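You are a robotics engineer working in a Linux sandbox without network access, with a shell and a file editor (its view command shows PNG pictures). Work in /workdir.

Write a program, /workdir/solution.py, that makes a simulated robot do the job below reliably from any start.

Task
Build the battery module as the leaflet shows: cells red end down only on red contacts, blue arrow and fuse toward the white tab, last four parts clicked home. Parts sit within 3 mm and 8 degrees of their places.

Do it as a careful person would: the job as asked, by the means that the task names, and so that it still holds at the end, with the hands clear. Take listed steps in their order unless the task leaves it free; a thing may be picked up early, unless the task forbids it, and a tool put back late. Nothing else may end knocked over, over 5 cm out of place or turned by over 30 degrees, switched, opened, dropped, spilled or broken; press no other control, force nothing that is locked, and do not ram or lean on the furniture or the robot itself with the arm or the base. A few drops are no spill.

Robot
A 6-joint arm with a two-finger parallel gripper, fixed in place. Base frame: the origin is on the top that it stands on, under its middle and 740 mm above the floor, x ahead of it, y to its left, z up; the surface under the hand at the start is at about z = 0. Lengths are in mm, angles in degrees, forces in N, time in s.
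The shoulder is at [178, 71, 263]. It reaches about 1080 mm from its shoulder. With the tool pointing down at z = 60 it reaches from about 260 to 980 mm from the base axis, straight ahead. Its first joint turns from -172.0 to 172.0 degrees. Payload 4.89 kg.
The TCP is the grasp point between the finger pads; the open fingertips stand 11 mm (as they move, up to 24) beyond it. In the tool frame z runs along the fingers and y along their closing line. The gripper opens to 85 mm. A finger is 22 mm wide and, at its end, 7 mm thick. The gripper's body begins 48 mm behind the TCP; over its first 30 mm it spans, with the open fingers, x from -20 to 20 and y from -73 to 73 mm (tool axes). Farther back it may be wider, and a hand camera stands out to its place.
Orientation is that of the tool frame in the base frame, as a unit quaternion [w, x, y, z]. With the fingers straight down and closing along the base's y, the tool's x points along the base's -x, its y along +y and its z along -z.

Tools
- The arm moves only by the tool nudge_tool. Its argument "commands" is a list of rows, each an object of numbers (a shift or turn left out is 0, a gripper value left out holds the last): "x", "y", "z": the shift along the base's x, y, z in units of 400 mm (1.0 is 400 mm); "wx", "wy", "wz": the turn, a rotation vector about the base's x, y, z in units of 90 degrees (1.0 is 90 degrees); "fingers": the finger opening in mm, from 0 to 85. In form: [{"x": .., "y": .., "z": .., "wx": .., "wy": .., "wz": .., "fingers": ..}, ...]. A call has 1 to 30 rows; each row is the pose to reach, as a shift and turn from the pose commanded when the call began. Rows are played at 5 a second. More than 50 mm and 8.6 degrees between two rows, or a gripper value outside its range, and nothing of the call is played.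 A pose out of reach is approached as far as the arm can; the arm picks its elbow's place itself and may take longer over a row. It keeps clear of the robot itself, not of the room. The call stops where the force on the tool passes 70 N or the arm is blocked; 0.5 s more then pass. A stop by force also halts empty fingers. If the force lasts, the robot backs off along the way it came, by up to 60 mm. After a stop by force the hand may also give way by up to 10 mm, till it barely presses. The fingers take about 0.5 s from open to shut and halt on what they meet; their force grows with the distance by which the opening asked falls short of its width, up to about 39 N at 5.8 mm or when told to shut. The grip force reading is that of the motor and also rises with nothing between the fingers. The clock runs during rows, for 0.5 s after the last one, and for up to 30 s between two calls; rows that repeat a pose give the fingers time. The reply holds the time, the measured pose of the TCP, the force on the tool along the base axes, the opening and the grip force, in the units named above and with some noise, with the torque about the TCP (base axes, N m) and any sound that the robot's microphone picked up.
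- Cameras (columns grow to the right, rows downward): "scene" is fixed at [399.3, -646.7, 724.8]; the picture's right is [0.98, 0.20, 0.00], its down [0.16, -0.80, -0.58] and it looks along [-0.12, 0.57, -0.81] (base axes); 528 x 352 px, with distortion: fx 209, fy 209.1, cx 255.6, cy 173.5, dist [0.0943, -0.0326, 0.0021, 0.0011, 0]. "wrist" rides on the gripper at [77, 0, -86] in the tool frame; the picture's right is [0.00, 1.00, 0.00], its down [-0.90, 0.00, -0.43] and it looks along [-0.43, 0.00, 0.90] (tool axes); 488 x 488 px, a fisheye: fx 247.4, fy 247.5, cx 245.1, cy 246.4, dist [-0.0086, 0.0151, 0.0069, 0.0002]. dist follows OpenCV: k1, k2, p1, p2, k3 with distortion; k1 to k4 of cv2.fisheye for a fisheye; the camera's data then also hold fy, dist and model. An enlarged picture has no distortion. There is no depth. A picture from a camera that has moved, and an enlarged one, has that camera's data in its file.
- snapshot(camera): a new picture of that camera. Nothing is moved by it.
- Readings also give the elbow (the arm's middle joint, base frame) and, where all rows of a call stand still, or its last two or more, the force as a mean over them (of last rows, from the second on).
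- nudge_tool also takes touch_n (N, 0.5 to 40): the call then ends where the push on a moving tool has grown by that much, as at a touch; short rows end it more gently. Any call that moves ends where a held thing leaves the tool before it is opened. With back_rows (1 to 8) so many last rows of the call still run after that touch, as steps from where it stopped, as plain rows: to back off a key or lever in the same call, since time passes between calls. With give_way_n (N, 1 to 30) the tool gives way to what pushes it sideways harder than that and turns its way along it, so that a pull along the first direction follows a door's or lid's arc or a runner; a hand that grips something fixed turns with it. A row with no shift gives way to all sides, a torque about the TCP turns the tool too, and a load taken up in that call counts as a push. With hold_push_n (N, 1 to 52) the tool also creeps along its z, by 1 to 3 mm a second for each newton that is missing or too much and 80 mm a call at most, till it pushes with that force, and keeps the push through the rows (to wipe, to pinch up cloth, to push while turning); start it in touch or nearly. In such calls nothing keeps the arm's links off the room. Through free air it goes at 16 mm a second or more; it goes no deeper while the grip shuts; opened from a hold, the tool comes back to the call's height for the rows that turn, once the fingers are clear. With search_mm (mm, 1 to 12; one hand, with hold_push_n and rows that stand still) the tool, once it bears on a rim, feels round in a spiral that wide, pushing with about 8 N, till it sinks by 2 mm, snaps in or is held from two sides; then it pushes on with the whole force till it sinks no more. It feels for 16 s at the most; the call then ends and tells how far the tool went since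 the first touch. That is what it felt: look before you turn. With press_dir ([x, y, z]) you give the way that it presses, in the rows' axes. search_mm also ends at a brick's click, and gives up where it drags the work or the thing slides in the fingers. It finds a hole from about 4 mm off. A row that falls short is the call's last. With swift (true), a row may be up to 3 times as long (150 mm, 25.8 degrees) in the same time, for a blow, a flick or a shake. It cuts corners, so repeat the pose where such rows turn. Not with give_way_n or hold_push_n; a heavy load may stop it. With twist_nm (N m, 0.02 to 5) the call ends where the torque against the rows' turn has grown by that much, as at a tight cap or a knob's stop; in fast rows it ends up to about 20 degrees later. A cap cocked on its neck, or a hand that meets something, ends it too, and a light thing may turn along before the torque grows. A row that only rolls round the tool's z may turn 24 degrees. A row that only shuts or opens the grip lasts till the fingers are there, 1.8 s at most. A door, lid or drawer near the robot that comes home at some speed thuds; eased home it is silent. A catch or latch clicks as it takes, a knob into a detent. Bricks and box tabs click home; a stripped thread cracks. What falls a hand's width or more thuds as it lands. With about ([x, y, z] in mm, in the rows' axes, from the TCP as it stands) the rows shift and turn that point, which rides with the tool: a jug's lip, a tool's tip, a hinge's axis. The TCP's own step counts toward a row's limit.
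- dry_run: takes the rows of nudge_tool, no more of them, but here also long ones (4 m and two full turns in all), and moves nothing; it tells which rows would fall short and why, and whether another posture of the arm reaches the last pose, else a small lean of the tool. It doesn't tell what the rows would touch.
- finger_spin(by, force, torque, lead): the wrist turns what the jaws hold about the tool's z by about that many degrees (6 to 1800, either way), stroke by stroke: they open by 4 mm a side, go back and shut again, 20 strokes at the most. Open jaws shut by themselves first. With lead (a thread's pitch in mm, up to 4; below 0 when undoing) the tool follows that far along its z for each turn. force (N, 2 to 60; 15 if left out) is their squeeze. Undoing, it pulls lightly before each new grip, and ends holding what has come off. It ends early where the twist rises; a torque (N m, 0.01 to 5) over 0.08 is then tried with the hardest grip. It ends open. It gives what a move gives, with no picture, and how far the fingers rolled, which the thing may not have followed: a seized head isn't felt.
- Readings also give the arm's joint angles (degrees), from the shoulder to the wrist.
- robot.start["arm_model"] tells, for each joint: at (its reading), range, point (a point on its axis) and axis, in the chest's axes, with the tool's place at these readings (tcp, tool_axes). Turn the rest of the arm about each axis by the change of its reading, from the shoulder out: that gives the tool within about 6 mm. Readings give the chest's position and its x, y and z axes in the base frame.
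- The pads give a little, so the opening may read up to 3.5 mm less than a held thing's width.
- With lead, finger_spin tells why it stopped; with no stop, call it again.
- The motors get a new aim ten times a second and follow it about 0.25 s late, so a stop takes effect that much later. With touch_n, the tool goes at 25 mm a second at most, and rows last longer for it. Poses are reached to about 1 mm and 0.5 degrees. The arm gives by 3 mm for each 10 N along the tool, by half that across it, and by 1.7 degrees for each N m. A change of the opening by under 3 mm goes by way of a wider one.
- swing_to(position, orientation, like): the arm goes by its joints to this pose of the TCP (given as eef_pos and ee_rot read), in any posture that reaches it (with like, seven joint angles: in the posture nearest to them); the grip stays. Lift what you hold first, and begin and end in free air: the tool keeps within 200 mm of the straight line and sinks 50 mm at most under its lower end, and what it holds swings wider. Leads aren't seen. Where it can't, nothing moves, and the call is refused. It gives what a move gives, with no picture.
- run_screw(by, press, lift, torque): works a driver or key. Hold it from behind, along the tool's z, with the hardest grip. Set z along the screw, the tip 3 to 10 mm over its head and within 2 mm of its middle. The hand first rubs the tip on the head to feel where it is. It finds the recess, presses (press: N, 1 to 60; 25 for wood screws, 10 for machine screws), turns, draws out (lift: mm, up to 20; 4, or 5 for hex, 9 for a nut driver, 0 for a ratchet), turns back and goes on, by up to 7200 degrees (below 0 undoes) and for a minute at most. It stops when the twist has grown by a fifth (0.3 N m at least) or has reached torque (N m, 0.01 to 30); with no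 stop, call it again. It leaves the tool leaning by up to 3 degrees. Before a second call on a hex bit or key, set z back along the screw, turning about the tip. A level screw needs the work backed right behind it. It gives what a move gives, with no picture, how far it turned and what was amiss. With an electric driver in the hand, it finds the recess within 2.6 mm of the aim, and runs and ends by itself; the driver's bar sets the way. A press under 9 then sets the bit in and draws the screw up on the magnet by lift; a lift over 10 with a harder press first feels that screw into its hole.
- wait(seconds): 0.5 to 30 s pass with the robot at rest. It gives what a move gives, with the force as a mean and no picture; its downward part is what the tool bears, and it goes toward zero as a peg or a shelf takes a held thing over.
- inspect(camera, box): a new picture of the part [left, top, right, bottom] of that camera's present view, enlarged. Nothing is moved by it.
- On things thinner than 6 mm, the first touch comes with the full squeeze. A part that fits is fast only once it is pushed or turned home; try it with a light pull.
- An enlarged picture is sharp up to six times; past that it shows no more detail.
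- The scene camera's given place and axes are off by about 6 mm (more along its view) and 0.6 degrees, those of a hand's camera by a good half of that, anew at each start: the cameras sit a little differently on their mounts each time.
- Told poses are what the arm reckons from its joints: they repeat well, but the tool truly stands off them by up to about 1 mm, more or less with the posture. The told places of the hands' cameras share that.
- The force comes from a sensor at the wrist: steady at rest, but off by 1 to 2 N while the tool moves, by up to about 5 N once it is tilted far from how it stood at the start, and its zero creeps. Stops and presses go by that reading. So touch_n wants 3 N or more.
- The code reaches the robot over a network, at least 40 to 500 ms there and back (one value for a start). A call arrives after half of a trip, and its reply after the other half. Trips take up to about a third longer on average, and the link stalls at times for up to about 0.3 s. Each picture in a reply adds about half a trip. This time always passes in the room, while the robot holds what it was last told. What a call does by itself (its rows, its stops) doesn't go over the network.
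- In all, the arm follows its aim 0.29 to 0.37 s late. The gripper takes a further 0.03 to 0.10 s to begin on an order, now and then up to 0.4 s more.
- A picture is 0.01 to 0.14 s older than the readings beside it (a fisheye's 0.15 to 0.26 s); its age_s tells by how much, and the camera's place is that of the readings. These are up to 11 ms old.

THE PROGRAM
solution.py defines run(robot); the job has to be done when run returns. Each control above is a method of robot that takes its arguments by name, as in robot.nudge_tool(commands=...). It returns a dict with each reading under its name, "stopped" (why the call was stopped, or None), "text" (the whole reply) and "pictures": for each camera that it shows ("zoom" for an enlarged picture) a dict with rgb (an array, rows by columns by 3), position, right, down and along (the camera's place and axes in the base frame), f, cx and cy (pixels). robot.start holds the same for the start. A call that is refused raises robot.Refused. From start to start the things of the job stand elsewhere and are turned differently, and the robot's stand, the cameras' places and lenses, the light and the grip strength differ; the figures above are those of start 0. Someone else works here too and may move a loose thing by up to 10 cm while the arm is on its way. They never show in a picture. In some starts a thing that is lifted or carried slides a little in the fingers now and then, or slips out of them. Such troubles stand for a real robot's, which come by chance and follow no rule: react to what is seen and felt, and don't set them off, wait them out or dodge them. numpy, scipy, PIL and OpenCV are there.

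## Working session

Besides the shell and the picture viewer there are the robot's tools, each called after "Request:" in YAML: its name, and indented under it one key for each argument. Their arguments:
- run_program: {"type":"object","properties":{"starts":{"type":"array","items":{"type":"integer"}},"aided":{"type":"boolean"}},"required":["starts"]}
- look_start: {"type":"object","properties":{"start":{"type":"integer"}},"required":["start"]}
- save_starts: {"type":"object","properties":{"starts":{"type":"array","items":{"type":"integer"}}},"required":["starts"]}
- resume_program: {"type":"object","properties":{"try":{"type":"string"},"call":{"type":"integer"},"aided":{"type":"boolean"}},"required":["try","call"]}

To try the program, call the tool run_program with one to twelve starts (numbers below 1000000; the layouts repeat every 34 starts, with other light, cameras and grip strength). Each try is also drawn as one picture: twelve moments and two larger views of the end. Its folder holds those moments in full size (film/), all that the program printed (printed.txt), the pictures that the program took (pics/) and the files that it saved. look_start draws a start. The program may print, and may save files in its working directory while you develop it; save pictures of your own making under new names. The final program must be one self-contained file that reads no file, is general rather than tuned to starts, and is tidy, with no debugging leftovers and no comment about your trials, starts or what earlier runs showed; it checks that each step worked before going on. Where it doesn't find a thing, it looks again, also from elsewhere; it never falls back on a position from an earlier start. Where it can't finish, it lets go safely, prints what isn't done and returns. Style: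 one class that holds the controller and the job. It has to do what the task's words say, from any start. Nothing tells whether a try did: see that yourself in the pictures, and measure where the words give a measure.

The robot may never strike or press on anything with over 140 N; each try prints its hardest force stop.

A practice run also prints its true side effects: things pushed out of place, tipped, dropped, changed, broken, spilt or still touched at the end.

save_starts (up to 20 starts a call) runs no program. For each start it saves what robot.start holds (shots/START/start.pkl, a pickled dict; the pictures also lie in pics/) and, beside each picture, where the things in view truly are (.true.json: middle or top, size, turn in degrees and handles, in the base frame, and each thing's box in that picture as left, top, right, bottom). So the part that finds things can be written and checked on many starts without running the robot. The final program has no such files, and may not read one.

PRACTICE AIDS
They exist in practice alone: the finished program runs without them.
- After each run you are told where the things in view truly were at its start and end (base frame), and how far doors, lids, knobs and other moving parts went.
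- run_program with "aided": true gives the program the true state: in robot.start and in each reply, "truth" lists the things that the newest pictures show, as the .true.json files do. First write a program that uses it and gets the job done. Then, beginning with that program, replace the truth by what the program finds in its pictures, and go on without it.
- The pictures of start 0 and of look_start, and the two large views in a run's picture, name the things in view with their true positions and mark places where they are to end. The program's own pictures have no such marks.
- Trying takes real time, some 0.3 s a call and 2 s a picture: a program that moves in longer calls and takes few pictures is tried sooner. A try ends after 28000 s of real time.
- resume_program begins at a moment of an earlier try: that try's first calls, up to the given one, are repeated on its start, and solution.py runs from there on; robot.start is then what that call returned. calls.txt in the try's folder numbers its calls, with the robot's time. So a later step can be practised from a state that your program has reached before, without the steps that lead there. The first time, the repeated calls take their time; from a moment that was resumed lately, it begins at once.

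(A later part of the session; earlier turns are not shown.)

View /workdir/runs/013_start0/film.png

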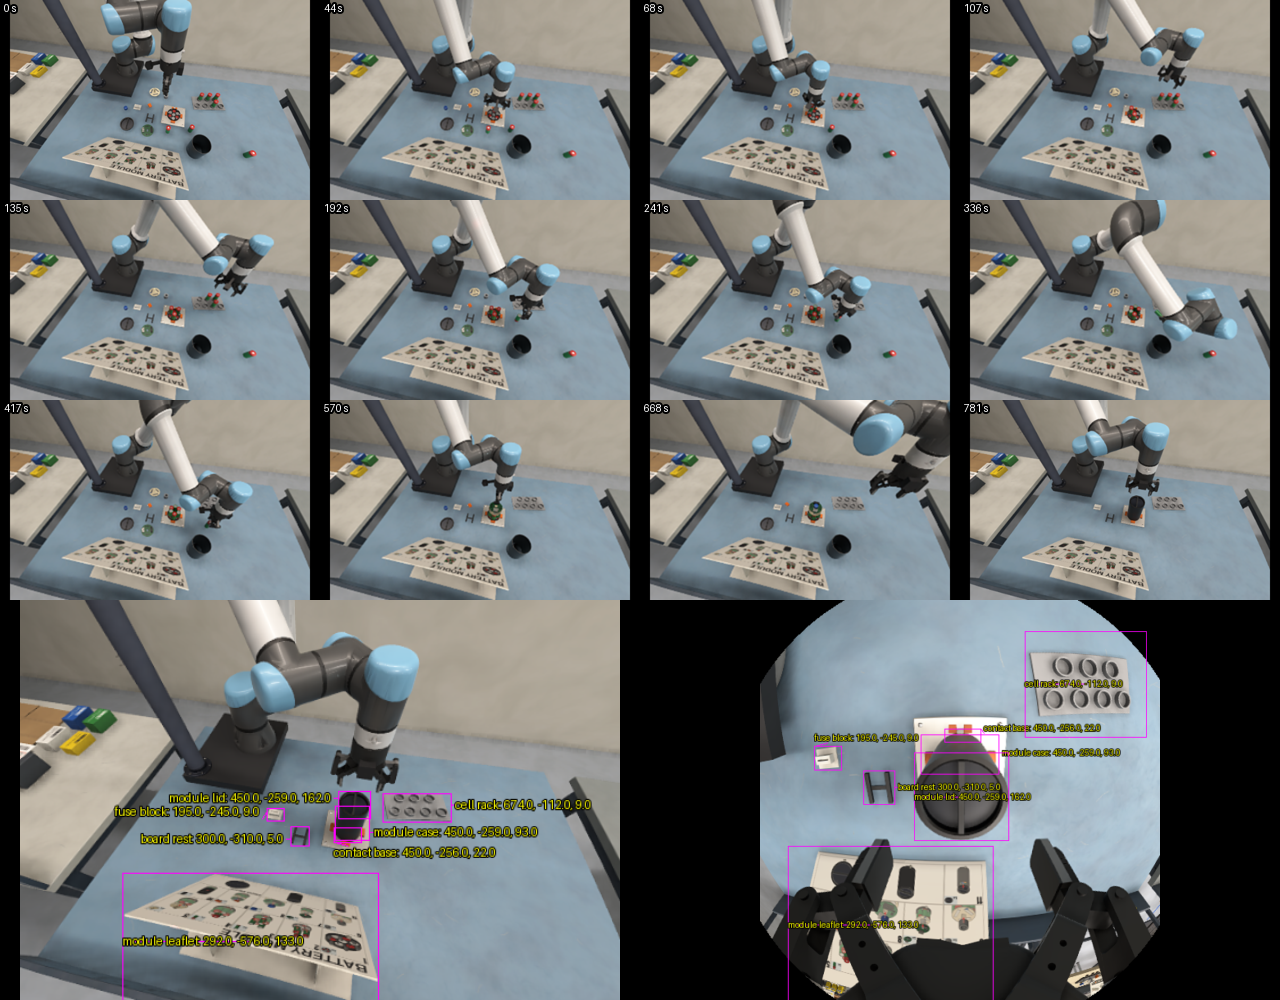

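```bash
cd /workdir; ls dev runs; wc -l dev/p*.py; cat dev/p1_geo.py dev/p2_shapes.py
```

```text
dev:
E0.npy
build.sh
cal.pkl
data.py
env.py
hooks.py
lib0.py
m.png
m2.png
mont.py
p1_geo.py
p2_shapes.py
p3_fit.py
p4_survey.py
p5_arm.py
p6_motion.py
p7_job.py
sheet.py
sheet0.png
sheet1.png
sheet2.png
t_collect.py
t_det.py
t_dims.py
tri.py

runs:
002_start1
004_start8
005_start0
006_start0
007_start0
008_start100
008_start101
009_start9
010_start35
010_start48
011_start37
011_start39
011_start40
011_start45
011_start50
011_start51
011_start55
011_start56
011_start58
011_start61
011_start64
011_start66
012_start0
013_start0
   90 dev/p1_geo.py
  131 dev/p2_shapes.py
  251 dev/p3_fit.py
  195 dev/p4_survey.py
  140 dev/p5_arm.py
  325 dev/p6_motion.py
  272 dev/p7_job.py
 1404 total
"""Builds the battery module of the leaflet with one arm and its hand camera.

Lengths are in mm, angles in degrees.  A pose is a 4 x 4 matrix.  A part's own frame has its
origin under its middle, z up and x toward the white tab, as the part sits in the module.
"""
import itertools
from collections import Counter
from types import SimpleNamespace as Record

import cv2
import numpy as np
from scipy.optimize import least_squares
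from scipy.spatial.transform import Rotation


# ---------------------------------------------------------------- poses

def shift(x=0.0, y=0.0, z=0.0):
    pose = np.eye(4)
    pose[:3, 3] = x, y, z
    return pose


def turn(x=0.0, y=0.0, z=0.0):
    """The pose of a rotation vector."""
    pose = np.eye(4)
    pose[:3, :3] = cv2.Rodrigues(np.radians([x, y, z]))[0]
    return pose


def rotation_vector(pose):
    return Rotation.from_matrix(pose[:3, :3]).as_rotvec(degrees=True)


def inverse(pose):
    back = np.eye(4)
    back[:3, :3] = pose[:3, :3].T
    back[:3, 3] = -pose[:3, :3].T @ pose[:3, 3]
    return back


def carry(pose, points):
    return np.asarray(points, float) @ pose[:3, :3].T + pose[:3, 3]


def unit(vectors):
    return vectors / np.maximum(np.linalg.norm(vectors, axis=-1, keepdims=True), 1e-9)


def bearing(vector):
    return float(np.degrees(np.arctan2(vector[1], vector[0])))


def wrap(angle):
    return (angle + 180.0) % 360.0 - 180.0


def polar(radius, angle):
    return radius * np.array([np.cos(np.radians(angle)), np.sin(np.radians(angle))])


def standing(x, y, z=0.0, yaw=0.0):
    return shift(x, y, z) @ turn(z=yaw)


def hand(x, y, z, yaw, lean=0.0):
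    """A tool pose whose camera faces along yaw; a lean above 0 lowers the camera's side."""
    return standing(x, y, z, yaw) @ turn(y=180.0 - lean)


def spot(pose):
    return pose[:3, 3].copy()


def apart(a, b):
    """The distance between two poses, seen from above."""
    return float(np.linalg.norm(a[:2, 3] - b[:2, 3]))


def tilt(pose):
    return float(np.degrees(np.arccos(np.clip(pose[2, 2], -1.0, 1.0))))


def upright(pose):
    """The pose with its z set plumb by the least turn."""
    axis = unit(np.cross(pose[:3, 2], [0.0, 0.0, 1.0]))
    level = turn(*(axis * tilt(pose))) @ pose
    level[:3, 3] = pose[:3, 3]
    return level


# ---------------------------------------------------------------- the parts, as convex solids and flat marks

def circle(radius, z, at=(0, 0), corners=36):
    return np.array([[*(polar(radius, a) + at), z] for a in np.linspace(0, 360, corners, endpoint=False)])


def rectangle(x0, x1, y0, y1, z):
    return np.array([[x0, y0, z], [x1, y0, z], [x1, y1, z], [x0, y1, z]], float)


def prism(lower, top, drawn=True):
    upper = lower * [1, 1, 0] + [0, 0, top]
    sides = unit(np.roll(lower, -1, axis=0) - lower)[:, [1, 0, 2]] * [1, -1, 0]
    low, high = lower.min(axis=0), upper.max(axis=0)
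    return Record(lower=lower, upper=upper, round=len(lower) > 4, drawn=drawn,
                  middle=(low + high) / 2, half=(high - low) / 2,
                  normals=np.vstack([sides, [0, 0, 1], [0, 0, -1]]),
                  offsets=np.append(np.sum(sides * lower, axis=1), [top, -lower[0, 2]]))


def disc(radius, z0, z1, at=(0, 0), drawn=True):
    return prism(circle(radius, z0, at, 36 if radius > 6 else 12), z1, drawn)


def block(x0, x1, y0, y1, z0, z1, drawn=True):
    return prism(rectangle(x0, x1, y0, y1, z0), z1, drawn)


def shape_of(solids, marks=(), spacing=2.0, paint=(), period=0):
    """paint holds (colour, points); the shape looks the same after a turn by period, 0 if it is round."""
    return Record(solids=solids, marks=marks, spacing=spacing, paint=paint, period=period,
                  height=max(solid.upper[0, 2] for solid in solids))


def distance(solids, points):
    """From each point to the nearest of the solids; below 0 inside."""
    nearest = np.full(points.shape[:-1], np.inf)
    for solid in solids:
        off = np.abs(points - solid.middle)
        if solid.round:
            off = np.stack([np.hypot(off[..., 0], off[..., 1]), off[..., 2]], axis=-1) - solid.half[1:]
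        else:
            off = off - solid.half
        nearest = np.minimum(nearest, np.linalg.norm(np.maximum(off, 0), axis=-1) + np.minimum(off.max(axis=-1), 0))
    return nearest


CONTACT_Z, RIM_Z, PITCH, RACK_Z = 16.0, 22.0, 27.0, 6.0
POCKETS = [polar(PITCH, angle) for angle in range(0, 360, 60)] + [np.zeros(2)]

SHAPES = {
    "base": shape_of([disc(43, 8, CONTACT_Z, drawn=False)]
                     + [disc(4.7, CONTACT_Z, 35, polar(35.7, a), False) for a in range(30, 360, 60)]
                     + [disc(2.0, CONTACT_Z, 31, polar(15.6, a), False) for a in range(30, 360, 60)],
                     [circle(10.5, CONTACT_Z, at) for at in POCKETS]),
    "fixture": shape_of([block(-70, 70, -70, 70, 0, 8), block(-56, 56, -14, 14, 8, 24), block(-14, 14, -56, 56, 8, 24),
                         disc(43, 8, 36)]),
    "cell": shape_of([disc(13, 0.7, 51.3), disc(13, 51.3, 64.8)], [circle(4.5, 65.3, corners=18)],
                     paint=[("red", np.vstack([circle(13.2, 58), circle(9, 65)])), ("green", circle(13.2, 28))]),
    "bus plate": shape_of([disc(40, 8, 12), block(-4, 4, -7, 7, 12, 51.5)],
                          [np.array([[30.5, -7, 12.3], [39.5, 0, 12.3], [30.5, 7, 12.3]])]
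                          + [carry(turn(z=a), rectangle(-20.2, 20.2, 18.4, 28.4, 12.3)) for a in (0, 120, 240)],
                          3.0, [("blue", circle(2, 12.3, (33.5, 0), 6))], 360),
    "sleeve": shape_of([disc(16, 0, 26)], [circle(10.0, 26), circle(8.6, 24.6)]),
    "board": shape_of([disc(38.5, 0, 3), block(18, 32, -16.7, 16.7, 3, 17), block(-31.5, -18.5, -13.3, 13.3, 3, 20)],
                      [rectangle(-4.4, 4.4, -7.4, 7.4, 3), rectangle(23.6, 26.4, -13.3, 13.3, 17)],
                      2.5, [("dark", rectangle(20.5, 29.5, -12, 12, 17.1))], 360),
    "cap": shape_of([disc(12.5, 0, 18)], paint=[("blue", np.vstack([circle(8, 18.1, corners=8), circle(12.7, 9, corners=8)]))]),
    "fuse": shape_of([block(-4.5, 4.5, -14.5, 14.5, 12, 33), block(-0.8, 0.8, -12.6, -5, 0, 12),
                      block(-0.8, 0.8, 5, 12.6, 0, 12)], spacing=1.2,
                     paint=[("orange", np.array(list(itertools.product((-4.6, 4.6), (-11, 0, 11), (16, 29)))))], period=180),
    "case": shape_of([disc(42.8, 0, 136)], spacing=4.0),
    "lid": shape_of([disc(40.6, 0, 11, drawn=False), disc(43, 11, 14)],
                    [circle(38, 14), rectangle(-2.6, 2.6, -36, 36, 14)], 3.0, period=180),
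    "rack": shape_of([block(-105, 105, -55, 55, 0, RACK_Z), block(-97, 97, -47, 47, RACK_Z, 18)]),
    "rest": shape_of([block(-24, -16, -30, 30, 0, 9), block(16, 24, -30, 30, 0, 9), block(-16, 16, -4, 4, 0, 9)]),
    "fuse block": shape_of([block(-25, 25, -20, 20, 0, 4), block(-19, 19, -8, 8, 4, 18)]),
    "leaflet": shape_of([block(-195, -z / 2, -212, 212, z, z + 45) for z in range(0, 270, 45)]),
}



# ---------------------------------------------------------------- how parts rest and how they are gripped

UP, SIDE, DOWN = "up", "side", "down"
LYING = {"cell": (13.0, 32.5), "fuse": (4.5, 22.5), "sleeve": (16.0, 13.0), "cap": (12.5, 9.0)}


def resting(kind, rest):
    """The part's pose in a level frame on the table under it; on its side, its z lies along that frame's x."""
    if rest == SIDE:
        height, middle = LYING[kind]
        return shift(z=height) @ turn(y=90) @ shift(z=-middle)
    return np.eye(4) if rest == UP else shift(z=SHAPES[kind].height) @ turn(y=180)


def rest_of(pose):
    return UP if pose[2, 2] > 0.7 else DOWN if pose[2, 2] < -0.7 else SIDE


def footing(kind, pose):
    """The frame under a part in which it rests as in resting."""
    rest = rest_of(pose)
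    if rest == SIDE:
        rolls = [pose @ turn(z=roll) for roll in np.arange(0, 360, SHAPES[kind].period or 1.0)]
        pose = min(rolls, key=lambda rolled: rolled[2, 0])
    return pose @ inverse(resting(kind, rest))


def pinch(point, width, depth, floor, yaws, leans=(0, 15, 25, 35, 45), spares=(14, 7), charge=0.0):
    """Pads on both sides of point, their tips up to depth past it, but not below floor; leans go either way."""
    return Record(point=np.array(point, float), width=width, depth=depth, floor=floor, yaws=yaws, spares=spares, charge=charge,
                  leans=sorted({side * lean for lean in leans for side in (1, -1)}))


ALL_ROUND = range(0, 360, 15)
PINCHES = {
    ("cell", UP): [pinch((0, 0, 50), 26, 10, 0, ALL_ROUND), pinch((0, 0, 59), 26, 6, 0, ALL_ROUND, [0], charge=1)],
    ("cell", SIDE): [pinch((x, 0, 13), 26, 8, 1.5, (0, 180), charge=abs(x) / 50) for x in (0, -14, 14)],
    ("bus plate", UP): [pinch((0, 0, 40), 8, 14, 14, (90, 270)), pinch((0, 0, 40), 14, 14, 14, (0, 180), charge=0.5)],
    ("sleeve", UP): [pinch((0, 0, 16), 32, 10, 1.5, ALL_ROUND)],
    ("sleeve", SIDE): [pinch((0, 0, 16), 32, 8, 1.5, (0, 180))],
    ("board", UP): [pinch((25, 0, 12), 14, 5.5, 5, (90, 270), spares=(9,)), pinch((25, 0, 12), 33.4, 5.5, 5, (0, 180), charge=1)],
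    ("cap", UP): [pinch((0, 0, 13), 25, 5, 1.5, ALL_ROUND)],
    ("cap", SIDE): [pinch((0, 0, 12.5), 25, 8, 1.5, (0, 180))],
    ("fuse", SIDE): [pinch((x, 0, 4.5), 29, 4, 1.2, (0, 180), (0, 20, 40, 45)) for x in (0, 4)],
    ("case", UP): [pinch((*polar(42, a), 124), 3, 10, 0, (a + 90, a - 90), spares=(14,)) for a in ALL_ROUND],
    ("lid", UP): [pinch((0, 0, 10), 5, 4, 5, (90, 270))],
}
PINCHES.update({(kind, DOWN): PINCHES[kind, UP] for kind in ("cell", "sleeve", "cap")})
```

```bash
cd /workdir; cat dev/p6_motion.py
```

```text
class ModuleBuilder:
    """The controller and the job.  A step that goes wrong raises RuntimeError and is tried anew."""

    def __init__(self, robot):
        self.robot = robot
        self.reading = robot.start
        self.aim = self.tool
        self.opening = OPEN
        self.lens = make_view(robot.start["pictures"]["wrist"])
        self.mount = inverse(self.tool) @ self.lens.pose
        self.mount_error = np.eye(4)
        self.steps = list(STEPS)
        self.base = None
        self.chart = None
        self.fixed = []
        self.things = []
        self.built = []
        self.held = None
        self.clicked = False

    # ------------------------------------------------------------ readings and plain moves

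    @property
    def tool(self):
        w, x, y, z = self.reading["ee_rot"]
        pose = shift(*self.reading["eef_pos"])
        pose[:3, :3] = Rotation.from_quat([x, y, z, w]).as_matrix()
        return pose

    @property
    def force(self):
        return np.array(self.reading["wrist_force"])

    @property
    def gap(self):
        return self.reading["finger_gap"]

    def play(self, poses, **options):
        """Moves through poses that lie a row apart.  Returns whether the last one was reached."""
        for first in range(0, len(poses), 30):
            part = poses[first:first + 30]
            rows = [{**row, "fingers": float(self.opening)} for row in rows_between(self.aim, part)]
            self.reading = self.robot.nudge_tool(commands=rows, **options)
            self.clicked |= "click" in self.reading["text"]
            cut = bool(self.reading["stopped"]) or "out of reach" in self.reading["text"]
            self.aim = self.tool if cut else part[-1]
            if self.held and self.gap < self.held.grip.at.width - 4.5:
                self.held = None
                raise RuntimeError("the part has left the fingers")
            if cut:
                return False
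        return True

    def arrive(self, poses):
        """Plays a way through free air.  It ends with a short row, which the arm meets most exactly, and a rest."""
        goal, before = poses[-1], ([self.aim] + poses)[-2]
        back = spot(before) - spot(goal)
        last = shift(*(3.0 * unit(back) if np.linalg.norm(back) > 3.0 else (0, 0, 3.0))) @ goal
        if not self.play(poses[:-1] + [last, goal, goal]):
            raise RuntimeError(f"the arm did not get there ({self.reading['stopped'] or 'out of reach'})")
        if np.linalg.norm(self.force) < 6:
            self.aim = self.tool

    def move(self, goal, step=45.0):
        self.arrive(straight(self.aim, goal, step))

    def feel(self, goal, push=5.0, step=4.0, slow=8.0):
        """Moves toward the goal, the last stretch slowly.  Returns whether it touched something on the way."""
        ahead = spot(goal) - spot(self.aim)
        near = shift(*(-unit(ahead) * slow)) @ goal
        fast = straight(self.aim, near, step) if np.linalg.norm(ahead) > slow + 2 else []
        return not self.play(fast + straight(([self.aim] + fast)[-1], goal, 1.6), touch_n=push)

    def set_fingers(self, opening):
        self.opening = min(opening, OPEN)
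        self.play([self.aim] * 3)

    # ------------------------------------------------------------ planning ways

    def obstacles(self, but=None, wary=False):
        """wary widens the tall loose things by as far as someone may have moved them."""
        found = [(thing.pose, thing.solids) for thing in self.fixed + self.things + self.built if thing is not but]
        for thing in self.things if wary else ():
            if thing.kind in ("cell", "case") and rest_of(thing.pose) != SIDE:
                solid = thing.solids[-1]
                found.append((shift(*thing.pose[:2, 3]), [disc(solid.half[0] + 100, 0, solid.upper[0, 2] + RACK_Z)]))
        return found + [(np.eye(4), STAND)]

    def room(self, poses, opening, load=None, but=None, wary=False):
        """For each tool pose, the least clearance as a share of what it should be: 1 is enough."""
        poses = np.array(poses)
        reached, _, links, radii = posture(poses)
        balls = hand_balls(opening)
        off_table = balls[:, 4] > 3
        if load is not None:
            balls, off_table = np.vstack([balls, load]), np.append(off_table, np.zeros(len(load), bool))
        centres = np.concatenate([np.einsum("nij,bj->nbi", poses[:, :3, :3], balls[:, :3]) + poses[:, None, :3, 3],
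                                  links], axis=1)
        gaps = np.where(np.append(off_table, np.ones(len(radii), bool)), centres[..., 2], np.inf)
        for pose, solids in self.obstacles(but, wary):
            reach = 130 + max(np.linalg.norm(np.abs(solid.middle) + solid.half) for solid in solids)
            near = np.sum((centres - pose[:3, 3]) ** 2, axis=-1) < reach ** 2
            gaps[near] = np.minimum(gaps[near], distance(solids, carry(inverse(pose), centres[near])))
        share = (gaps - np.append(balls[:, 3], radii)) / np.append(balls[:, 4], np.full(len(radii), 20.0))
        return np.where(reached, np.minimum(share.min(axis=1), 3.0), -9.0)

    def free_room(self, poses, wary=False):
        """The room for the hand as it is now, with what it holds."""
        if self.held is None:
            return self.room(poses, self.opening, wary=wary)
        rims = np.vstack([rim[::3 if solid.round else 1] for solid in self.held.solids for rim in (solid.lower, solid.upper)])
        load = np.column_stack([carry(self.held.in_hand, rims), np.tile([3.0, 10.0], (len(rims), 1))])
        return self.room(poses, self.held.grip.at.width, load, wary=wary)

    def in_reach(self, poses):
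        picks = np.unique(np.linspace(0, len(poses) - 1, 30).round().astype(int))
        reply = self.robot.dry_run(commands=rows_between(self.aim, [poses[k] for k in picks]))
        return "fall short" not in reply["text"]

    def way_to(self, goal):
        """The lowest clear way: back along the fingers, round the first joint, and in along the fingers."""
        start = self.aim
        needed = np.clip(self.free_room([start, goal]).min() - 0.15, -9.0, 1.0)
        lowest, far, checks = min(start[2, 3], goal[2, 3]), apart(start, goal) > 120, 0
        for rise, bulge in sorted(itertools.product(range(0, 400, 25), (0, 80, 160)), key=lambda pair: pair[0] + pair[1]):
            up, over = (pose @ shift(z=(lowest + rise - pose[2, 3]) / min(pose[2, 2], -0.5))
                        if lowest + rise > pose[2, 3] else pose for pose in (start, goal))
            crossing = swing_round(up, over, bulge)
            if self.free_room(crossing, far).min() < (1.0 if rise or far else needed):
                continue
            way = (straight(start, up) if up is not start else []) + crossing \
                + (straight(over, goal) if over is not goal else [])
            if self.free_room([pose for a, b in zip([start] + way, way) for pose in straight(a, b, 16.0)]).min() >= needed:
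                if self.in_reach(way):
                    return way
                checks += 1
                if checks == 5:
                    break
        return None

    def travel(self, *goals):
        """Goes to the first of the goals that a clear way leads to, and returns its number."""
        for number, goal in enumerate(goals[:8]):
            way = self.way_to(goal)
            if way is not None:
                self.arrive(way)
                return number
        raise RuntimeError("there is no clear way")

    def effort(self, goals):
        """How far the last joint has to turn for each goal, with a charge for the ends of its range."""
        rolls = posture(np.array([self.aim, *goals]))[1]
        return np.abs(rolls[1:] - rolls[0]) + 4 * np.maximum(np.abs(rolls[1:]) - 140, 0)

    # ------------------------------------------------------------ looking

    def take_picture(self, picture):
        view = make_view(picture, self.mount_error)
        view.screens = [(self.tool, finger_solids(self.gap))]
        return view

    def snapshot(self):
        return self.take_picture(self.robot.snapshot(camera="wrist")["pictures"]["wrist"])

    def close_up(self, shape, pose, margin=8.0):
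        """An enlarged picture of the place where this shape should be."""
        points = carry(pose, np.vstack([rim for solid in shape.solids for rim in (solid.lower, solid.upper)]))
        self.lens.pose = self.tool @ self.mount @ self.mount_error
        pixels = project(self.lens, points)
        nearest = np.linalg.norm(points - spot(self.lens.pose), axis=1).min()
        half = max(np.ptp(pixels, axis=0).max() / 2 + margin * self.lens.focal[0] / nearest, 30.0)
        size = np.array(self.lens.rgb.shape[1::-1])
        middle = np.clip((pixels.min(axis=0) + pixels.max(axis=0)) / 2, 40, size - 40)
        box = [*np.maximum(middle - half, 0), *np.minimum(middle + half, size)]
        reply = self.robot.inspect(camera="wrist", box=[int(round(edge)) for edge in box])
        return self.take_picture(reply["pictures"]["zoom"])

    def overview(self, place, facing):
        """A wide picture from high above the place, or from as near to that as the arm gets."""
        middle = SHOULDER[:2] + polar(600, 0.8 * bearing(place - SHOULDER[:2]))
        goals = [hand(*(place + share * (middle - place) + polar(self.mount[0, 3], yaw)), 340, yaw)
                 for share in (0.0, 0.2, 0.4, 0.6) for yaw in facing + np.array([180, 0, 150, 210])]
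        self.opening = OPEN
        self.travel(*(goal for goal, room in zip(goals, self.free_room(goals)) if room >= 1))
        return self.snapshot()

    def look_from_above(self, thing, height):
        """Brings the hand so far over the thing's top, where nothing hides it from the camera."""
        shape = SHAPES[thing.kind]
        middle = carry(thing.pose, [0, 0, shape.height / 2])
        top = max(carry(thing.pose, solid.upper)[:, 2].max() for solid in shape.solids)
        goals = [hand(*middle[:2], top, yaw, lean) @ shift(z=-height) for lean in (0, 15, -15, 30, -30, 45, -45)
                 for yaw in range(0, 360, 30)]
        self.opening = OPEN
        cost = self.effort(goals) + 15 * np.array([180 - tilt(goal) for goal in goals])
        points, screens = carry(thing.pose, shape.solids[0].upper[::3]), self.screens_near(thing)
        ranked = [k for k in np.argsort(cost) if self.free_room([goals[k]])[0] >= 1][:24]
        ranked.sort(key=lambda k: cost[k] + 1500 * np.mean(hidden(points, spot(goals[k] @ self.mount), screens)))
        self.travel(*(goals[k] for k in ranked))

    def screens_near(self, thing):
        others = [other for other in self.things + self.built if other is not thing and other.kind not in FURNITURE]
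        return [(other.pose, other.solids) for other in others if apart(other.pose, thing.pose) < 160] + [(np.eye(4), STAND[:1])]

    def find_base(self):
        """The base's rough pose, from where the hand is or from an arc of places round the robot."""
        self.move(shift(z=340 - self.aim[2, 3]) @ self.aim)
        for azimuth in (None, *(bearing(spot(self.aim)) + change for change in (0, 35, -35, 70, 105, -70))):
            try:
                view = self.snapshot() if azimuth is None else self.overview(polar(560, azimuth), azimuth + 90)
            except RuntimeError:
                continue
            for _, pose in matches(make_chart([view], shift(*view.pose[:2, 3]), (450, 450)), BASE_PATTERN, 1, 0.6):
                return pose
        raise RuntimeError("the base is not to be seen")

    def set_up(self):
        """Finds the base and the things round it, and measures on the base how the camera sits on the hand."""
        self.mount_error, self.fixed = np.eye(4), []
        self.base = self.find_base()
        views = [self.overview(carry(self.base, [*place, 0])[:2], bearing(self.base[:3, 0])) for place in LOOKOUTS[:3]]
        for _, pose in matches(make_chart(views, self.base, (120, 120)), BASE_PATTERN, 1, 0.5):
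            self.base = pose
        self.take_stock(views)
        x, y = self.base[:2, 3]
        straight_on = bearing(spot(self.base) - SHOULDER) - 15
        rolls = np.array([135, 45, -45, -135]) * np.sign(posture(self.aim[None])[1][0] + 0.01)
        close = []
        for roll, z in zip(rolls, (200, 110, 200, 110)):
            goals = [hand(x, y, z + more, straight_on - roll + change) for more in (0, 40, 80) for change in (0, 20, -20)]
            self.travel(*(goal for goal, room in zip(goals, self.free_room(goals)) if room >= 1.5))
            close.append(self.close_up(SHAPES["base"], self.base))
        self.base, self.mount_error, support = calibrate(close, self.base)
        print('DBG cal', round(support, 2), spot(self.base), bearing(self.base[:3, 0]), spot(self.mount_error), rotation_vector(self.mount_error))  #DBG
        if support < 0.6:
            raise RuntimeError("the base's contacts are not to be made out")
        for view in views:
            view.pose = view.pose @ self.mount_error
        self.fixed = []
        self.take_stock(views)
        self.survey(views)

    def take_stock(self, views):
        """Finds the parts that are not built in yet, and what else stands on the table.  Returns the missing kinds."""
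        wanted = Counter([step.kind for step in self.steps] + list(FURNITURE)) - Counter(thing.kind for thing in self.fixed)
        leaflets = [thing for thing in self.fixed if thing.kind == "leaflet"]
        self.chart = make_chart(views, self.base, (420, 630))
        hide(self.chart, np.eye(4), STAND)
        hide(self.chart, self.base, SHAPES["fixture"].solids[1:])
        for thing in leaflets + self.built:
            hide(self.chart, thing.pose, thing.solids)
        found = find_things(self.chart, wanted)
        self.fixed = [thing_at("fixture", self.base)] + leaflets + [thing for thing in found if thing.kind == "leaflet"]
        self.things = [thing for thing in found if thing.kind != "leaflet"]
        print('DBG stock', [(t.kind, *carry(t.pose, [0, 0, SHAPES[t.kind].height / 2])[:2].round().astype(int).tolist(), round(t.score, 2)) for t in found if t.score < 0.85 or len(self.built) == 99], 'missing', dict(wanted - Counter(thing.kind for thing in found)))  #DBG

    def survey(self, views=()):
        """Looks the table over, from more places as long as a tall thing or the next part is missing."""
        views = list(views)
        for count in range(3, len(LOOKOUTS) + 1, 2):
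            if len(views) < count:
                places = [carry(self.base, [*place, 0])[:2] for place in LOOKOUTS[len(views):count]]
                for place in sorted(places, key=lambda place: np.linalg.norm(place - self.aim[:2, 3])):
                    views.append(self.overview(place, bearing(self.base[:3, 0])))
                self.take_stock(views)
            missing = Counter(step.kind for step in self.steps) - Counter(thing.kind for thing in self.things)
            if len(self.fixed) > 1 and not set(missing) & {"cell", "case", self.steps[0].kind}:
                break

    def check_table(self, but=None):
        """Makes sure that the loose things near the hand still lie where they did."""
        view = self.snapshot()
        for thing in self.things:
            if thing is not but and thing.kind not in FURNITURE and hasattr(thing, "pattern"):
                colour, z, points, enough = thing.pattern.patches[0]
                points = carry(upright(footing(thing.kind, thing.pose)), np.column_stack([points, 0 * points[:, 0] + z])[::7])
                eye, pixels = spot(view.pose), project(view, points)
                screens = self.screens_near(thing) + view.screens
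                screens += [(self.tool @ self.held.in_hand, self.held.solids)] if self.held else []
                seen = (unit(eye - points)[:, 2] > 0.6) & (np.linalg.norm(pixels - view.centre, axis=1) < view.focal[0])
                seen &= within(view, pixels) & ~hidden(points, eye, screens)
                if seen.mean() > 0.9 and sample(colour_classes(view)[colour], pixels[seen]).max() < 0.3:
                    raise RuntimeError(f"the {thing.kind} has been moved")

    def locate(self, thing, views, span=15.0):
        """Fits a loose thing's shape to close pictures; it may lie askew on something."""
        shape, rest, screens = SHAPES[thing.kind], rest_of(thing.pose), self.screens_near(thing)
        lying = resting(thing.kind, rest)
        place = footing(thing.kind, thing.pose)
        if span:
            yaws = range(0, 360 if rest == SIDE else max(shape.period, 1), 10)
            guesses = [standing(*place[:2, 3], 0, yaw) @ lying for yaw in yaws]
            place = scan(views, shape, guesses, span, 2.5, screens) @ inverse(lying)
        level = upright(place)
        level[2, 3] = 0.0
        fits = [fit(views, shape, level @ lying, [4, 4, 0, 0, 0, 8], level, screens=screens)]
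        if thing.kind == "cell" and rest != SIDE:
            eye = spot(views[-1].pose)
            raised = shift(*(RACK_Z * (eye - spot(level)) / (eye[2] - 50))) @ level
            raised[2, 3] = RACK_Z
            fits.append(fit(views, shape, raised @ lying, [4, 4, 0, 0, 0, 0], level, screens=screens))
        pose, support = max(fits, key=lambda result: result[1])
        if support < 0.8 and thing.kind != "case":
            starts = [place] + [level @ shift(z=4) @ turn(*polar(9, way)) for way in range(0, 360, 90)]
            for start in starts[:5 if thing.kind in ("board", "fuse") or rest == SIDE else 1]:
                askew = fit(views, shape, start @ lying, [5, 5, 6, 9, 9, 8], start, (4, 3, 2, 2, 1.2, 0.8, 0.8), screens)
                if askew[1] > support + 0.06:
                    pose, support = askew[0], askew[1] - 0.05
        self.debug('locate', thing.kind, views, pose, support, screens, [round(f[1], 2) for f in fits])  #DBG
        if support < 0.3 or painted(views[-1], shape, pose) < 0.4:
            raise RuntimeError(f"the {thing.kind} is not where it was seen")
        thing.pose = pose

    def look_in_hand(self):
        """Measures how the held part sits between the fingers, where it may have slid."""
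        held, shape = self.held, SHAPES[self.held.kind]
        view = self.close_up(shape, self.tool @ held.in_hand)
        pose, support = fit([view], shape, self.tool @ held.in_hand, [2, 0.4, 2, 0.4, 3, 0.5], self.tool @ held.grip.pivot,
                            (4, 3, 2, 1.2, 0.8, 0.8))
        self.debug('in hand', held.kind, [view], pose, support, (), spot(inverse(self.tool) @ pose) - spot(held.in_hand), rotation_vector(inverse(self.tool) @ pose @ inverse(held.in_hand)))  #DBG
        if support < 0.3:
            raise RuntimeError(f"the {held.kind} is not to be made out in the hand")
        held.in_hand = inverse(self.tool) @ pose
```

```bash
cd /workdir; cat dev/p7_job.py; cat dev/hooks.py; cat dev/build.sh
```

```text
    # ------------------------------------------------------------ taking and setting down

    def rank_grips(self, thing, goals):
        """The grips that there is room for, best first; those that also suit one of the goals come before all others."""
        grips = grips_of(thing.kind, thing.pose)
        if not grips:
            raise RuntimeError(f"the {thing.kind} lies so that it cannot be gripped")
        rooms = np.zeros(len(grips))
        for opening in {grip.opening for grip in grips}:
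            picks = [k for k, grip in enumerate(grips) if grip.opening == opening]
            poses = [pose for k in picks for pose in (grips[k].pose, grips[k].pose @ shift(z=-20), grips[k].pose @ shift(z=-HOVER),
                                                      shift(z=LIFT) @ grips[k].pose)]
            rooms[picks] = self.room(poses, opening, but=thing).reshape(-1, 4).min(axis=1)
        efforts, ranked = self.effort([grip.pose for grip in grips]), []
        for grip, room, effort in zip(grips, rooms, efforts):
            if room > 0:
                grip.room, grip.suits = room, room > 0.4 and bool(self.seats_for(thing.kind, inverse(grip.pose) @ thing.pose, grip, goals))
                grip.cost = (0 if grip.suits else 5 + abs(grip.lean) / 20) + 6 * max(1 - room, 0) - 0.4 * min(room, 2) \
                    + effort / 200 - (grip.opening - grip.at.width) / 12 + grip.at.charge
                ranked.append(grip)
        return sorted(ranked, key=lambda grip: grip.cost)

    def seats_for(self, kind, in_hand, grip, goals):
        """Those of the goals that a part can be brought to as it is held, best first."""
        steep = 52 if kind == "fuse" else 14
        goals = [goal for goal in goals if 180 - tilt(goal @ inverse(in_hand)) < steep]
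        if not goals or (kind == "cell" and (grip.lean or (len(self.built) >= 3 and grip.at.point[2] < 55))):
            return []
        tools = [shift(z=14) @ goal @ inverse(in_hand) for goal in goals]
        rooms = self.room(tools, grip.at.width)
        costs = self.effort(tools) - 60 * np.minimum(rooms, 2)
        return [goals[k] for k in np.argsort(costs) if rooms[k] >= 0.8]

    def squeeze(self, thing, grip):
        """Shuts the fingers and makes sure that they have the part."""
        self.set_fingers(0.0)
        if not grip.at.width - 4.5 < self.gap < grip.at.width + 2.5 or (thing.kind in ("case", "lid") and self.gap < 0.3):
            self.set_fingers(grip.opening)
            raise RuntimeError(f"the fingers missed the {thing.kind}")
        in_hand = inverse(self.tool) @ thing.pose
        in_hand[1, 3] -= (inverse(self.tool) @ grip.pose)[1, 3]
        self.things = [other for other in self.things if other is not thing]
        self.held = Record(kind=thing.kind, solids=thing.solids, grip=grip, in_hand=in_hand)

    def take(self, thing, goals):
        """Looks closely at a part and picks it up.  Returns whether the grip suits the goals."""
        self.look_from_above(thing, 110)
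        self.check_table(but=thing)
        views = [self.close_up(SHAPES[thing.kind], thing.pose, 16)]
        self.locate(thing, views)
        grips = self.rank_grips(thing, goals)[:8]
        grip = grips[self.travel(*(grip.pose @ shift(z=-HOVER) for grip in grips))]
        print('DBG grip', thing.kind, 'lean', grip.lean, 'room', round(grip.room, 2), 'suits', grip.suits, 'open', grip.opening)  #DBG
        on_part = inverse(thing.pose) @ grip.pose
        self.locate(thing, views + [self.close_up(SHAPES[thing.kind], thing.pose)], span=0)
        grip.pose = thing.pose @ on_part
        self.opening = grip.opening
        self.move(grip.pose @ shift(z=-HOVER + 8))
        if self.feel(grip.pose, slow=5) and np.linalg.norm(spot(self.tool) - spot(grip.pose)) > 2.5:
            raise RuntimeError(f"the fingers met something on the way to the {thing.kind}")
        self.squeeze(thing, grip)
        self.move(shift(z=LIFT) @ self.aim, 8)
        return grip.suits

    def let_go(self, spare=8.0):
        """Opens the fingers a little.  Returns the part, at the pose where it was left."""
        held, self.held = self.held, None
        thing = thing_at(held.kind, self.tool @ held.in_hand)
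        self.set_fingers(held.grip.at.width + spare)
        return thing

    def back_off(self, length=HOVER):
        self.move(self.aim @ shift(z=-length), 15)

    def set_down(self, pose):
        """Lowers the held part to this pose on the table and opens the fingers round it."""
        self.look_in_hand()
        tool = pose @ inverse(self.held.in_hand)
        self.move(shift(z=7) @ tool, 15)
        if not self.feel(shift(z=-4) @ tool, 3.5, slow=11) or self.tool[2, 3] > tool[2, 3] + 4:
            raise RuntimeError(f"the {self.held.kind} did not come down on the table")
        thing = self.let_go()
        thing.pose = pose
        self.things.append(thing)
        return thing

    def regrip(self, thing, grip):
        """Turns the open fingers about a part that rests between them, and takes it again."""
        pivots = straight(self.aim @ self.last_pivot, grip.pose @ grip.pivot, 6.0, 6.0)
        poses = [shift(z=2.5) @ pivot @ inverse(grip.pivot) for pivot in pivots]
        if not self.play(poses + [grip.pose] * 2):
            raise RuntimeError(f"the fingers met something at the {thing.kind}")
        self.squeeze(thing, grip)

    def plan_turns(self, place, rest):
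        """The stations at which the held part is set down at place and gripped anew, till it rests as wanted.

        Each has the part's pose, the tool's pose that sets it down, and the next grip.
        """
        held, kind = self.held, self.held.kind
        now = rest_of(hand(0, 0, 0, 0, held.grip.lean) @ held.in_hand)
        frame = footing(kind, hand(0, 0, 0, 0, held.grip.lean) @ held.in_hand)
        pose = place @ turn(z=bearing(frame[:3, 0])) @ resting(kind, now)
        stations = [Record(pose=pose, tool=pose @ inverse(held.in_hand), grip=None)]
        while rest is not None and rest_of(pose) != rest:
            lying = rest_of(pose) == SIDE
            forward = not lying or ((pose[:3, 2] @ place[:3, 0] > 0) == (rest == DOWN))
            height, middle = LYING[kind]
            end = max(middle - 18, 0)
            point = (-end if forward else end, 0, height) if lying else (0, 0, middle + end)
            lean = (38 if lying else 50) if forward else -42
            grip = grip_of(place, pinch(point, 2 * height, 4, 1.5, ()), 0, lean, 8)
            stations[-1].grip = grip
            turned = turn(*(place[:3, 1] * (90 if forward else -90))) @ pose
            turned[:3, 3] += spot(place) - spot(footing(kind, turned))
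            stations.append(Record(pose=turned, tool=turned @ inverse(pose) @ grip.pose, grip=None))
            pose = turned
        return stations

    def rearrange(self, rest=None):
        """Sets the held part down on an open stretch of the table, and turns it over there till it rests as wanted."""
        chart, kind = self.chart, self.held.kind
        table = chart_map(chart, "table", 0)[..., 0] > 0.6
        clear = cv2.distanceTransform(np.pad(table, 1).astype(np.uint8), cv2.DIST_L2, 3)[1:-1, 1:-1] * GRID
        points, clear = chart.points[::10, ::10].reshape(-1, 3), clear[::10, ::10].ravel()
        for thing in self.things:
            clear = np.minimum(clear, distance(thing.solids, carry(inverse(thing.pose), points)))
        radius = np.linalg.norm(points[:, :2] - SHOULDER[:2], axis=1)
        cost = np.linalg.norm(points - spot(self.base), axis=1) + 0.3 * np.linalg.norm(points[:, :2] - self.aim[:2, 3], axis=1) \
            + 4 * np.maximum(100 - clear, 0) + 3 * np.maximum(np.abs(radius - 590) - 150, 0)
        options = []
        for k in [k for k in np.argsort(cost) if clear[k] > SHAPES[kind].solids[0].half[0] + 30][:60]:
            for yaw in range(0, 360, 45):
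                stations = self.plan_turns(standing(*points[k, :2], 0, yaw), rest)
                tools = [station.tool for station in stations] + [station.grip.pose for station in stations[:-1]]
                lifted = [shift(z=12) @ tool for tool in tools] + [tools[len(stations) - 1] @ shift(z=-HOVER)]
                room = self.room(lifted, self.held.grip.opening).min()
                if room >= 1.2:
                    options.append((cost[k] + self.effort(tools).max() - 80 * min(room, 2), stations))
            if len(options) > 24:
                break
        plans = [stations for _, stations in sorted(options, key=lambda option: option[0])]
        stations = plans[self.travel(*(shift(z=HOVER) @ stations[0].tool for stations in plans))]
        self.check_table()
        for station, following in zip(stations, stations[1:] + [None]):
            self.last_pivot = self.held.grip.pivot
            thing = self.set_down(station.pose)
            if following:
                self.regrip(thing, station.grip)
                raised = [shift(z=25) @ tool @ station.grip.pivot for tool in (self.aim, following.tool)]
                raised[0][2, 3] = raised[1][2, 3] = max(raised[0][2, 3], raised[1][2, 3])
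                self.arrive(straight(self.aim, raised[0] @ inverse(station.grip.pivot), 12)
                            + [pivot @ inverse(station.grip.pivot) for pivot in straight(*raised)])
        self.set_fingers(self.opening + 8)
        self.back_off()
        return thing

    def fetch(self, step, goals):
        """Takes a part for the step, so that it can be brought to one of the goals."""
        def trouble(thing):
            turns = {step.rest: 0, SIDE: 1 if step.rest == DOWN else 3}.get(rest_of(thing.pose), 2 if step.rest == DOWN else 4)
            return 1000 * turns + apart(thing.pose, self.base)

        if not any(thing.kind == step.kind for thing in self.things):
            raise RuntimeError(f"no {step.kind} is to be seen")
        thing = min((thing for thing in self.things if thing.kind == step.kind), key=trouble)
        for _ in range(3):
            if self.take(thing, goals):
                return
            thing = self.rearrange(step.rest if step.kind in ("cell", "sleeve", "cap") else None)
        raise RuntimeError(f"the {step.kind} could not be gripped as it is needed")

    # ------------------------------------------------------------ building

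    def goals_for(self, step):
        """The poses that the step's part may end in: all turns of it that look the same."""
        under = self.base if step.on == "base" else next(thing.pose for thing in self.built if thing.kind == step.on)
        return [under @ standing(*step.at, yaw) @ resting(step.kind, step.rest)
                for yaw in range(0, 360, SHAPES[step.kind].period or 15)]

    def insert(self, step, goals):
        """Brings the held part over its place and feels it in, trying a little to the sides where it catches."""
        held = self.held
        seats = self.seats_for(step.kind, held.in_hand, held.grip, goals)
        goal = seats[self.travel(*(shift(z=step.entry + 12) @ seat @ inverse(held.in_hand) for seat in seats))]
        self.look_in_hand()
        tool = goal @ inverse(held.in_hand)
        stop = -3.0
        if step.kind == "cell" and len(self.built) >= 3:
            tips = carry(tool, [[side * 11, 0, tip_length(self.gap)] for side in (1, -1)])[:, 2].min()
            stop = CONTACT_Z + SHAPES["cell"].height + 1.5 - tips
        self.move(shift(z=step.entry) @ tool, 15)
        print('DBG over', spot(self.tool) - spot(shift(z=step.entry) @ tool), self.force)  #DBG
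        self.clicked = False
        for offset in [(0, 0)] + [polar(radius, way) for radius in (1.2, 2.4) for way in range(0, 360, 90)]:
            if np.any(offset):
                self.move(shift(*offset, min(height + 3, step.entry)) @ tool)
            self.feel(shift(*offset, stop) @ tool, 6.0, slow=step.slack + 4)
            height = self.tool[2, 3] - tool[2, 3]
            print('DBG felt', np.round(offset, 1), spot(self.tool) - spot(tool), self.force, bool(self.reading["stopped"]), self.clicked)  #DBG
            if height < max(stop, 0) + step.slack:
                return goal
        raise RuntimeError(f"the {step.kind} does not go in")

    def press(self, push=40.0):
        """Pushes straight down with a growing force, and eases off again."""
        start = self.aim
        self.play(straight(start, shift(z=-24) @ start, 1.2), touch_n=push)
        print('DBG pressed', spot(self.tool) - spot(start), self.force, self.reading['text'][-160:].replace('\n', ' '))  #DBG
        self.move(start)

    def press_on(self, thing, yaw, opening):
        """Presses on the top of a part with the fingertips."""
        top = carry(thing.pose, [0, 0, SHAPES[thing.kind].height])
        self.opening = opening
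        goals = [hand(*top[:2], top[2] + tip_length(opening) + 12, yaw + change) for change in (0, 180)]
        self.travel(*(goals[k] for k in np.argsort(self.effort(goals))))
        self.feel(shift(z=-16) @ self.aim)
        self.press()
        self.back_off(20)

    def inspect_built(self, step, goal):
        """Measures where the step's part has come to sit."""
        thing, shape = thing_at(step.kind, goal), SHAPES[step.kind]
        self.opening = OPEN
        above = shift(*carry(goal, [0, 0, shape.height * (step.rest == UP)])) @ hand(0, 0, 90, leaning(self.aim)[1])
        self.travel(above)
        view, screens = self.close_up(shape, goal), self.screens_near(thing)
        thing.pose, support = fit([view], shape, goal, [0.7, 0.7, 3, 1, 1, 3], screens=screens)
        self.debug('built', step.kind, [view], thing.pose, support, screens, spot(thing.pose) - spot(goal), rotation_vector(thing.pose @ inverse(goal)))  #DBG
        return thing

    def build(self, step):
        goals = self.goals_for(step)
        self.fetch(step, goals)
        goal = self.insert(step, goals)
        if step.kind in ("cap", "case", "lid"):
            self.press()
        thing = self.let_go(6.0)
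        self.back_off(30)
        if step.kind == "fuse":
            self.built.append(thing)
            self.press_on(thing, bearing(goal[:3, 0]), 10.0)
            self.built.pop()
        self.built.append(self.inspect_built(step, goal))

    def recover(self):
        """Frees the hand and looks at the table anew."""
        self.aim = self.tool
        self.move(shift(z=HOVER) @ self.aim, 10)
        if self.held:
            self.rearrange()
        self.survey()

    def run(self):
        self.set_up()
        failures = 0
        while self.steps:
            try:
                self.build(self.steps[0])
                self.steps.pop(0)
            except RuntimeError as trouble:
                print(f"{self.steps[0].kind}: {trouble}")
                failures += 1
                if failures > 3:
                    return
                self.recover()


def run(robot):
    ModuleBuilder(robot).run()


# ---- development hooks (not part of the final program)
import pickle, time
np.set_printoptions(precision=1, suppress=True, linewidth=200)
_N = [0]
def _debug(self, what, kind, views, pose, support, screens, *more):
    _N[0] += 1
    shape = SHAPES[kind]
    v = views[-1]
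    a = v.rgb.copy()
    for u in outline(v, shape, pose, [*screens, *v.screens])[1]:
        cv2.circle(a, (int(round(u[0] * 16)), int(round(u[1] * 16))), 14, (255, 255, 0), -1, cv2.LINE_AA, 4)
    cv2.putText(a, f'{_N[0]} {what} {kind} {support:.2f}', (4, 18), 0, 0.6, (255, 0, 255), 2)
    cv2.imwrite(f'd{_N[0]:03d}.jpg', a[:, :, ::-1])
    pickle.dump(dict(what=what, kind=kind, views=[{k: x for k, x in vars(w).items() if k not in ('slopes', 'classes')} for w in views], pose=pose, screens=screens, tool=self.tool,
                     held=self.held), open(f'd{_N[0]:03d}.pkl', 'wb'))
    c = carry(pose, [0, 0, shape.height / 2])
    print(f'DBG {_N[0]} t{self.reading["time"]:.0f} {what} {kind} {support:.2f}', c, 'tilt', round(tilt(pose), 1), *more)
ModuleBuilder.debug = _debug
_squeeze = ModuleBuilder.squeeze
def _sq(self, thing, grip):
    try:
        _squeeze(self, thing, grip)
    finally:
        print('DBG squeeze gap', self.gap, 'F', self.force, 'off', spot(inverse(self.tool) @ grip.pose))
ModuleBuilder.squeeze = _sq
_play = ModuleBuilder.play
def _pl(self, poses, **options):
    try:
        return _play(self, poses, **options)
    finally:
        t = self.reading['text']
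        if (self.reading['stopped'] and 'touch_n' not in options) or 'sound' in t or 'out of reach' in t:
            print('DBG reply', t[:60].replace('\n', ' '), '|', self.reading['stopped'], '|', [l for l in t.split('\n') if 'sound' in l or 'reach' in l])
ModuleBuilder.play = _pl
import builtins
_log = open('log.txt', 'w')
def print(*a):
    builtins.print(*a, file=_log, flush=True)
    if not str(a[0]).startswith('DBG'):
        builtins.print(*a)
#!/bin/bash
cd /workdir
P="dev/p1_geo.py dev/p2_shapes.py dev/p3_fit.py dev/p4_survey.py dev/p5_arm.py dev/p6_motion.py dev/p7_job.py"
if [ "$1" = final ]; then cat $P | grep -v '#DBG$' > solution.py; else cat $P dev/hooks.py $1 > solution.py; fi
python3 -m py_compile solution.py && wc -l solution.py
```

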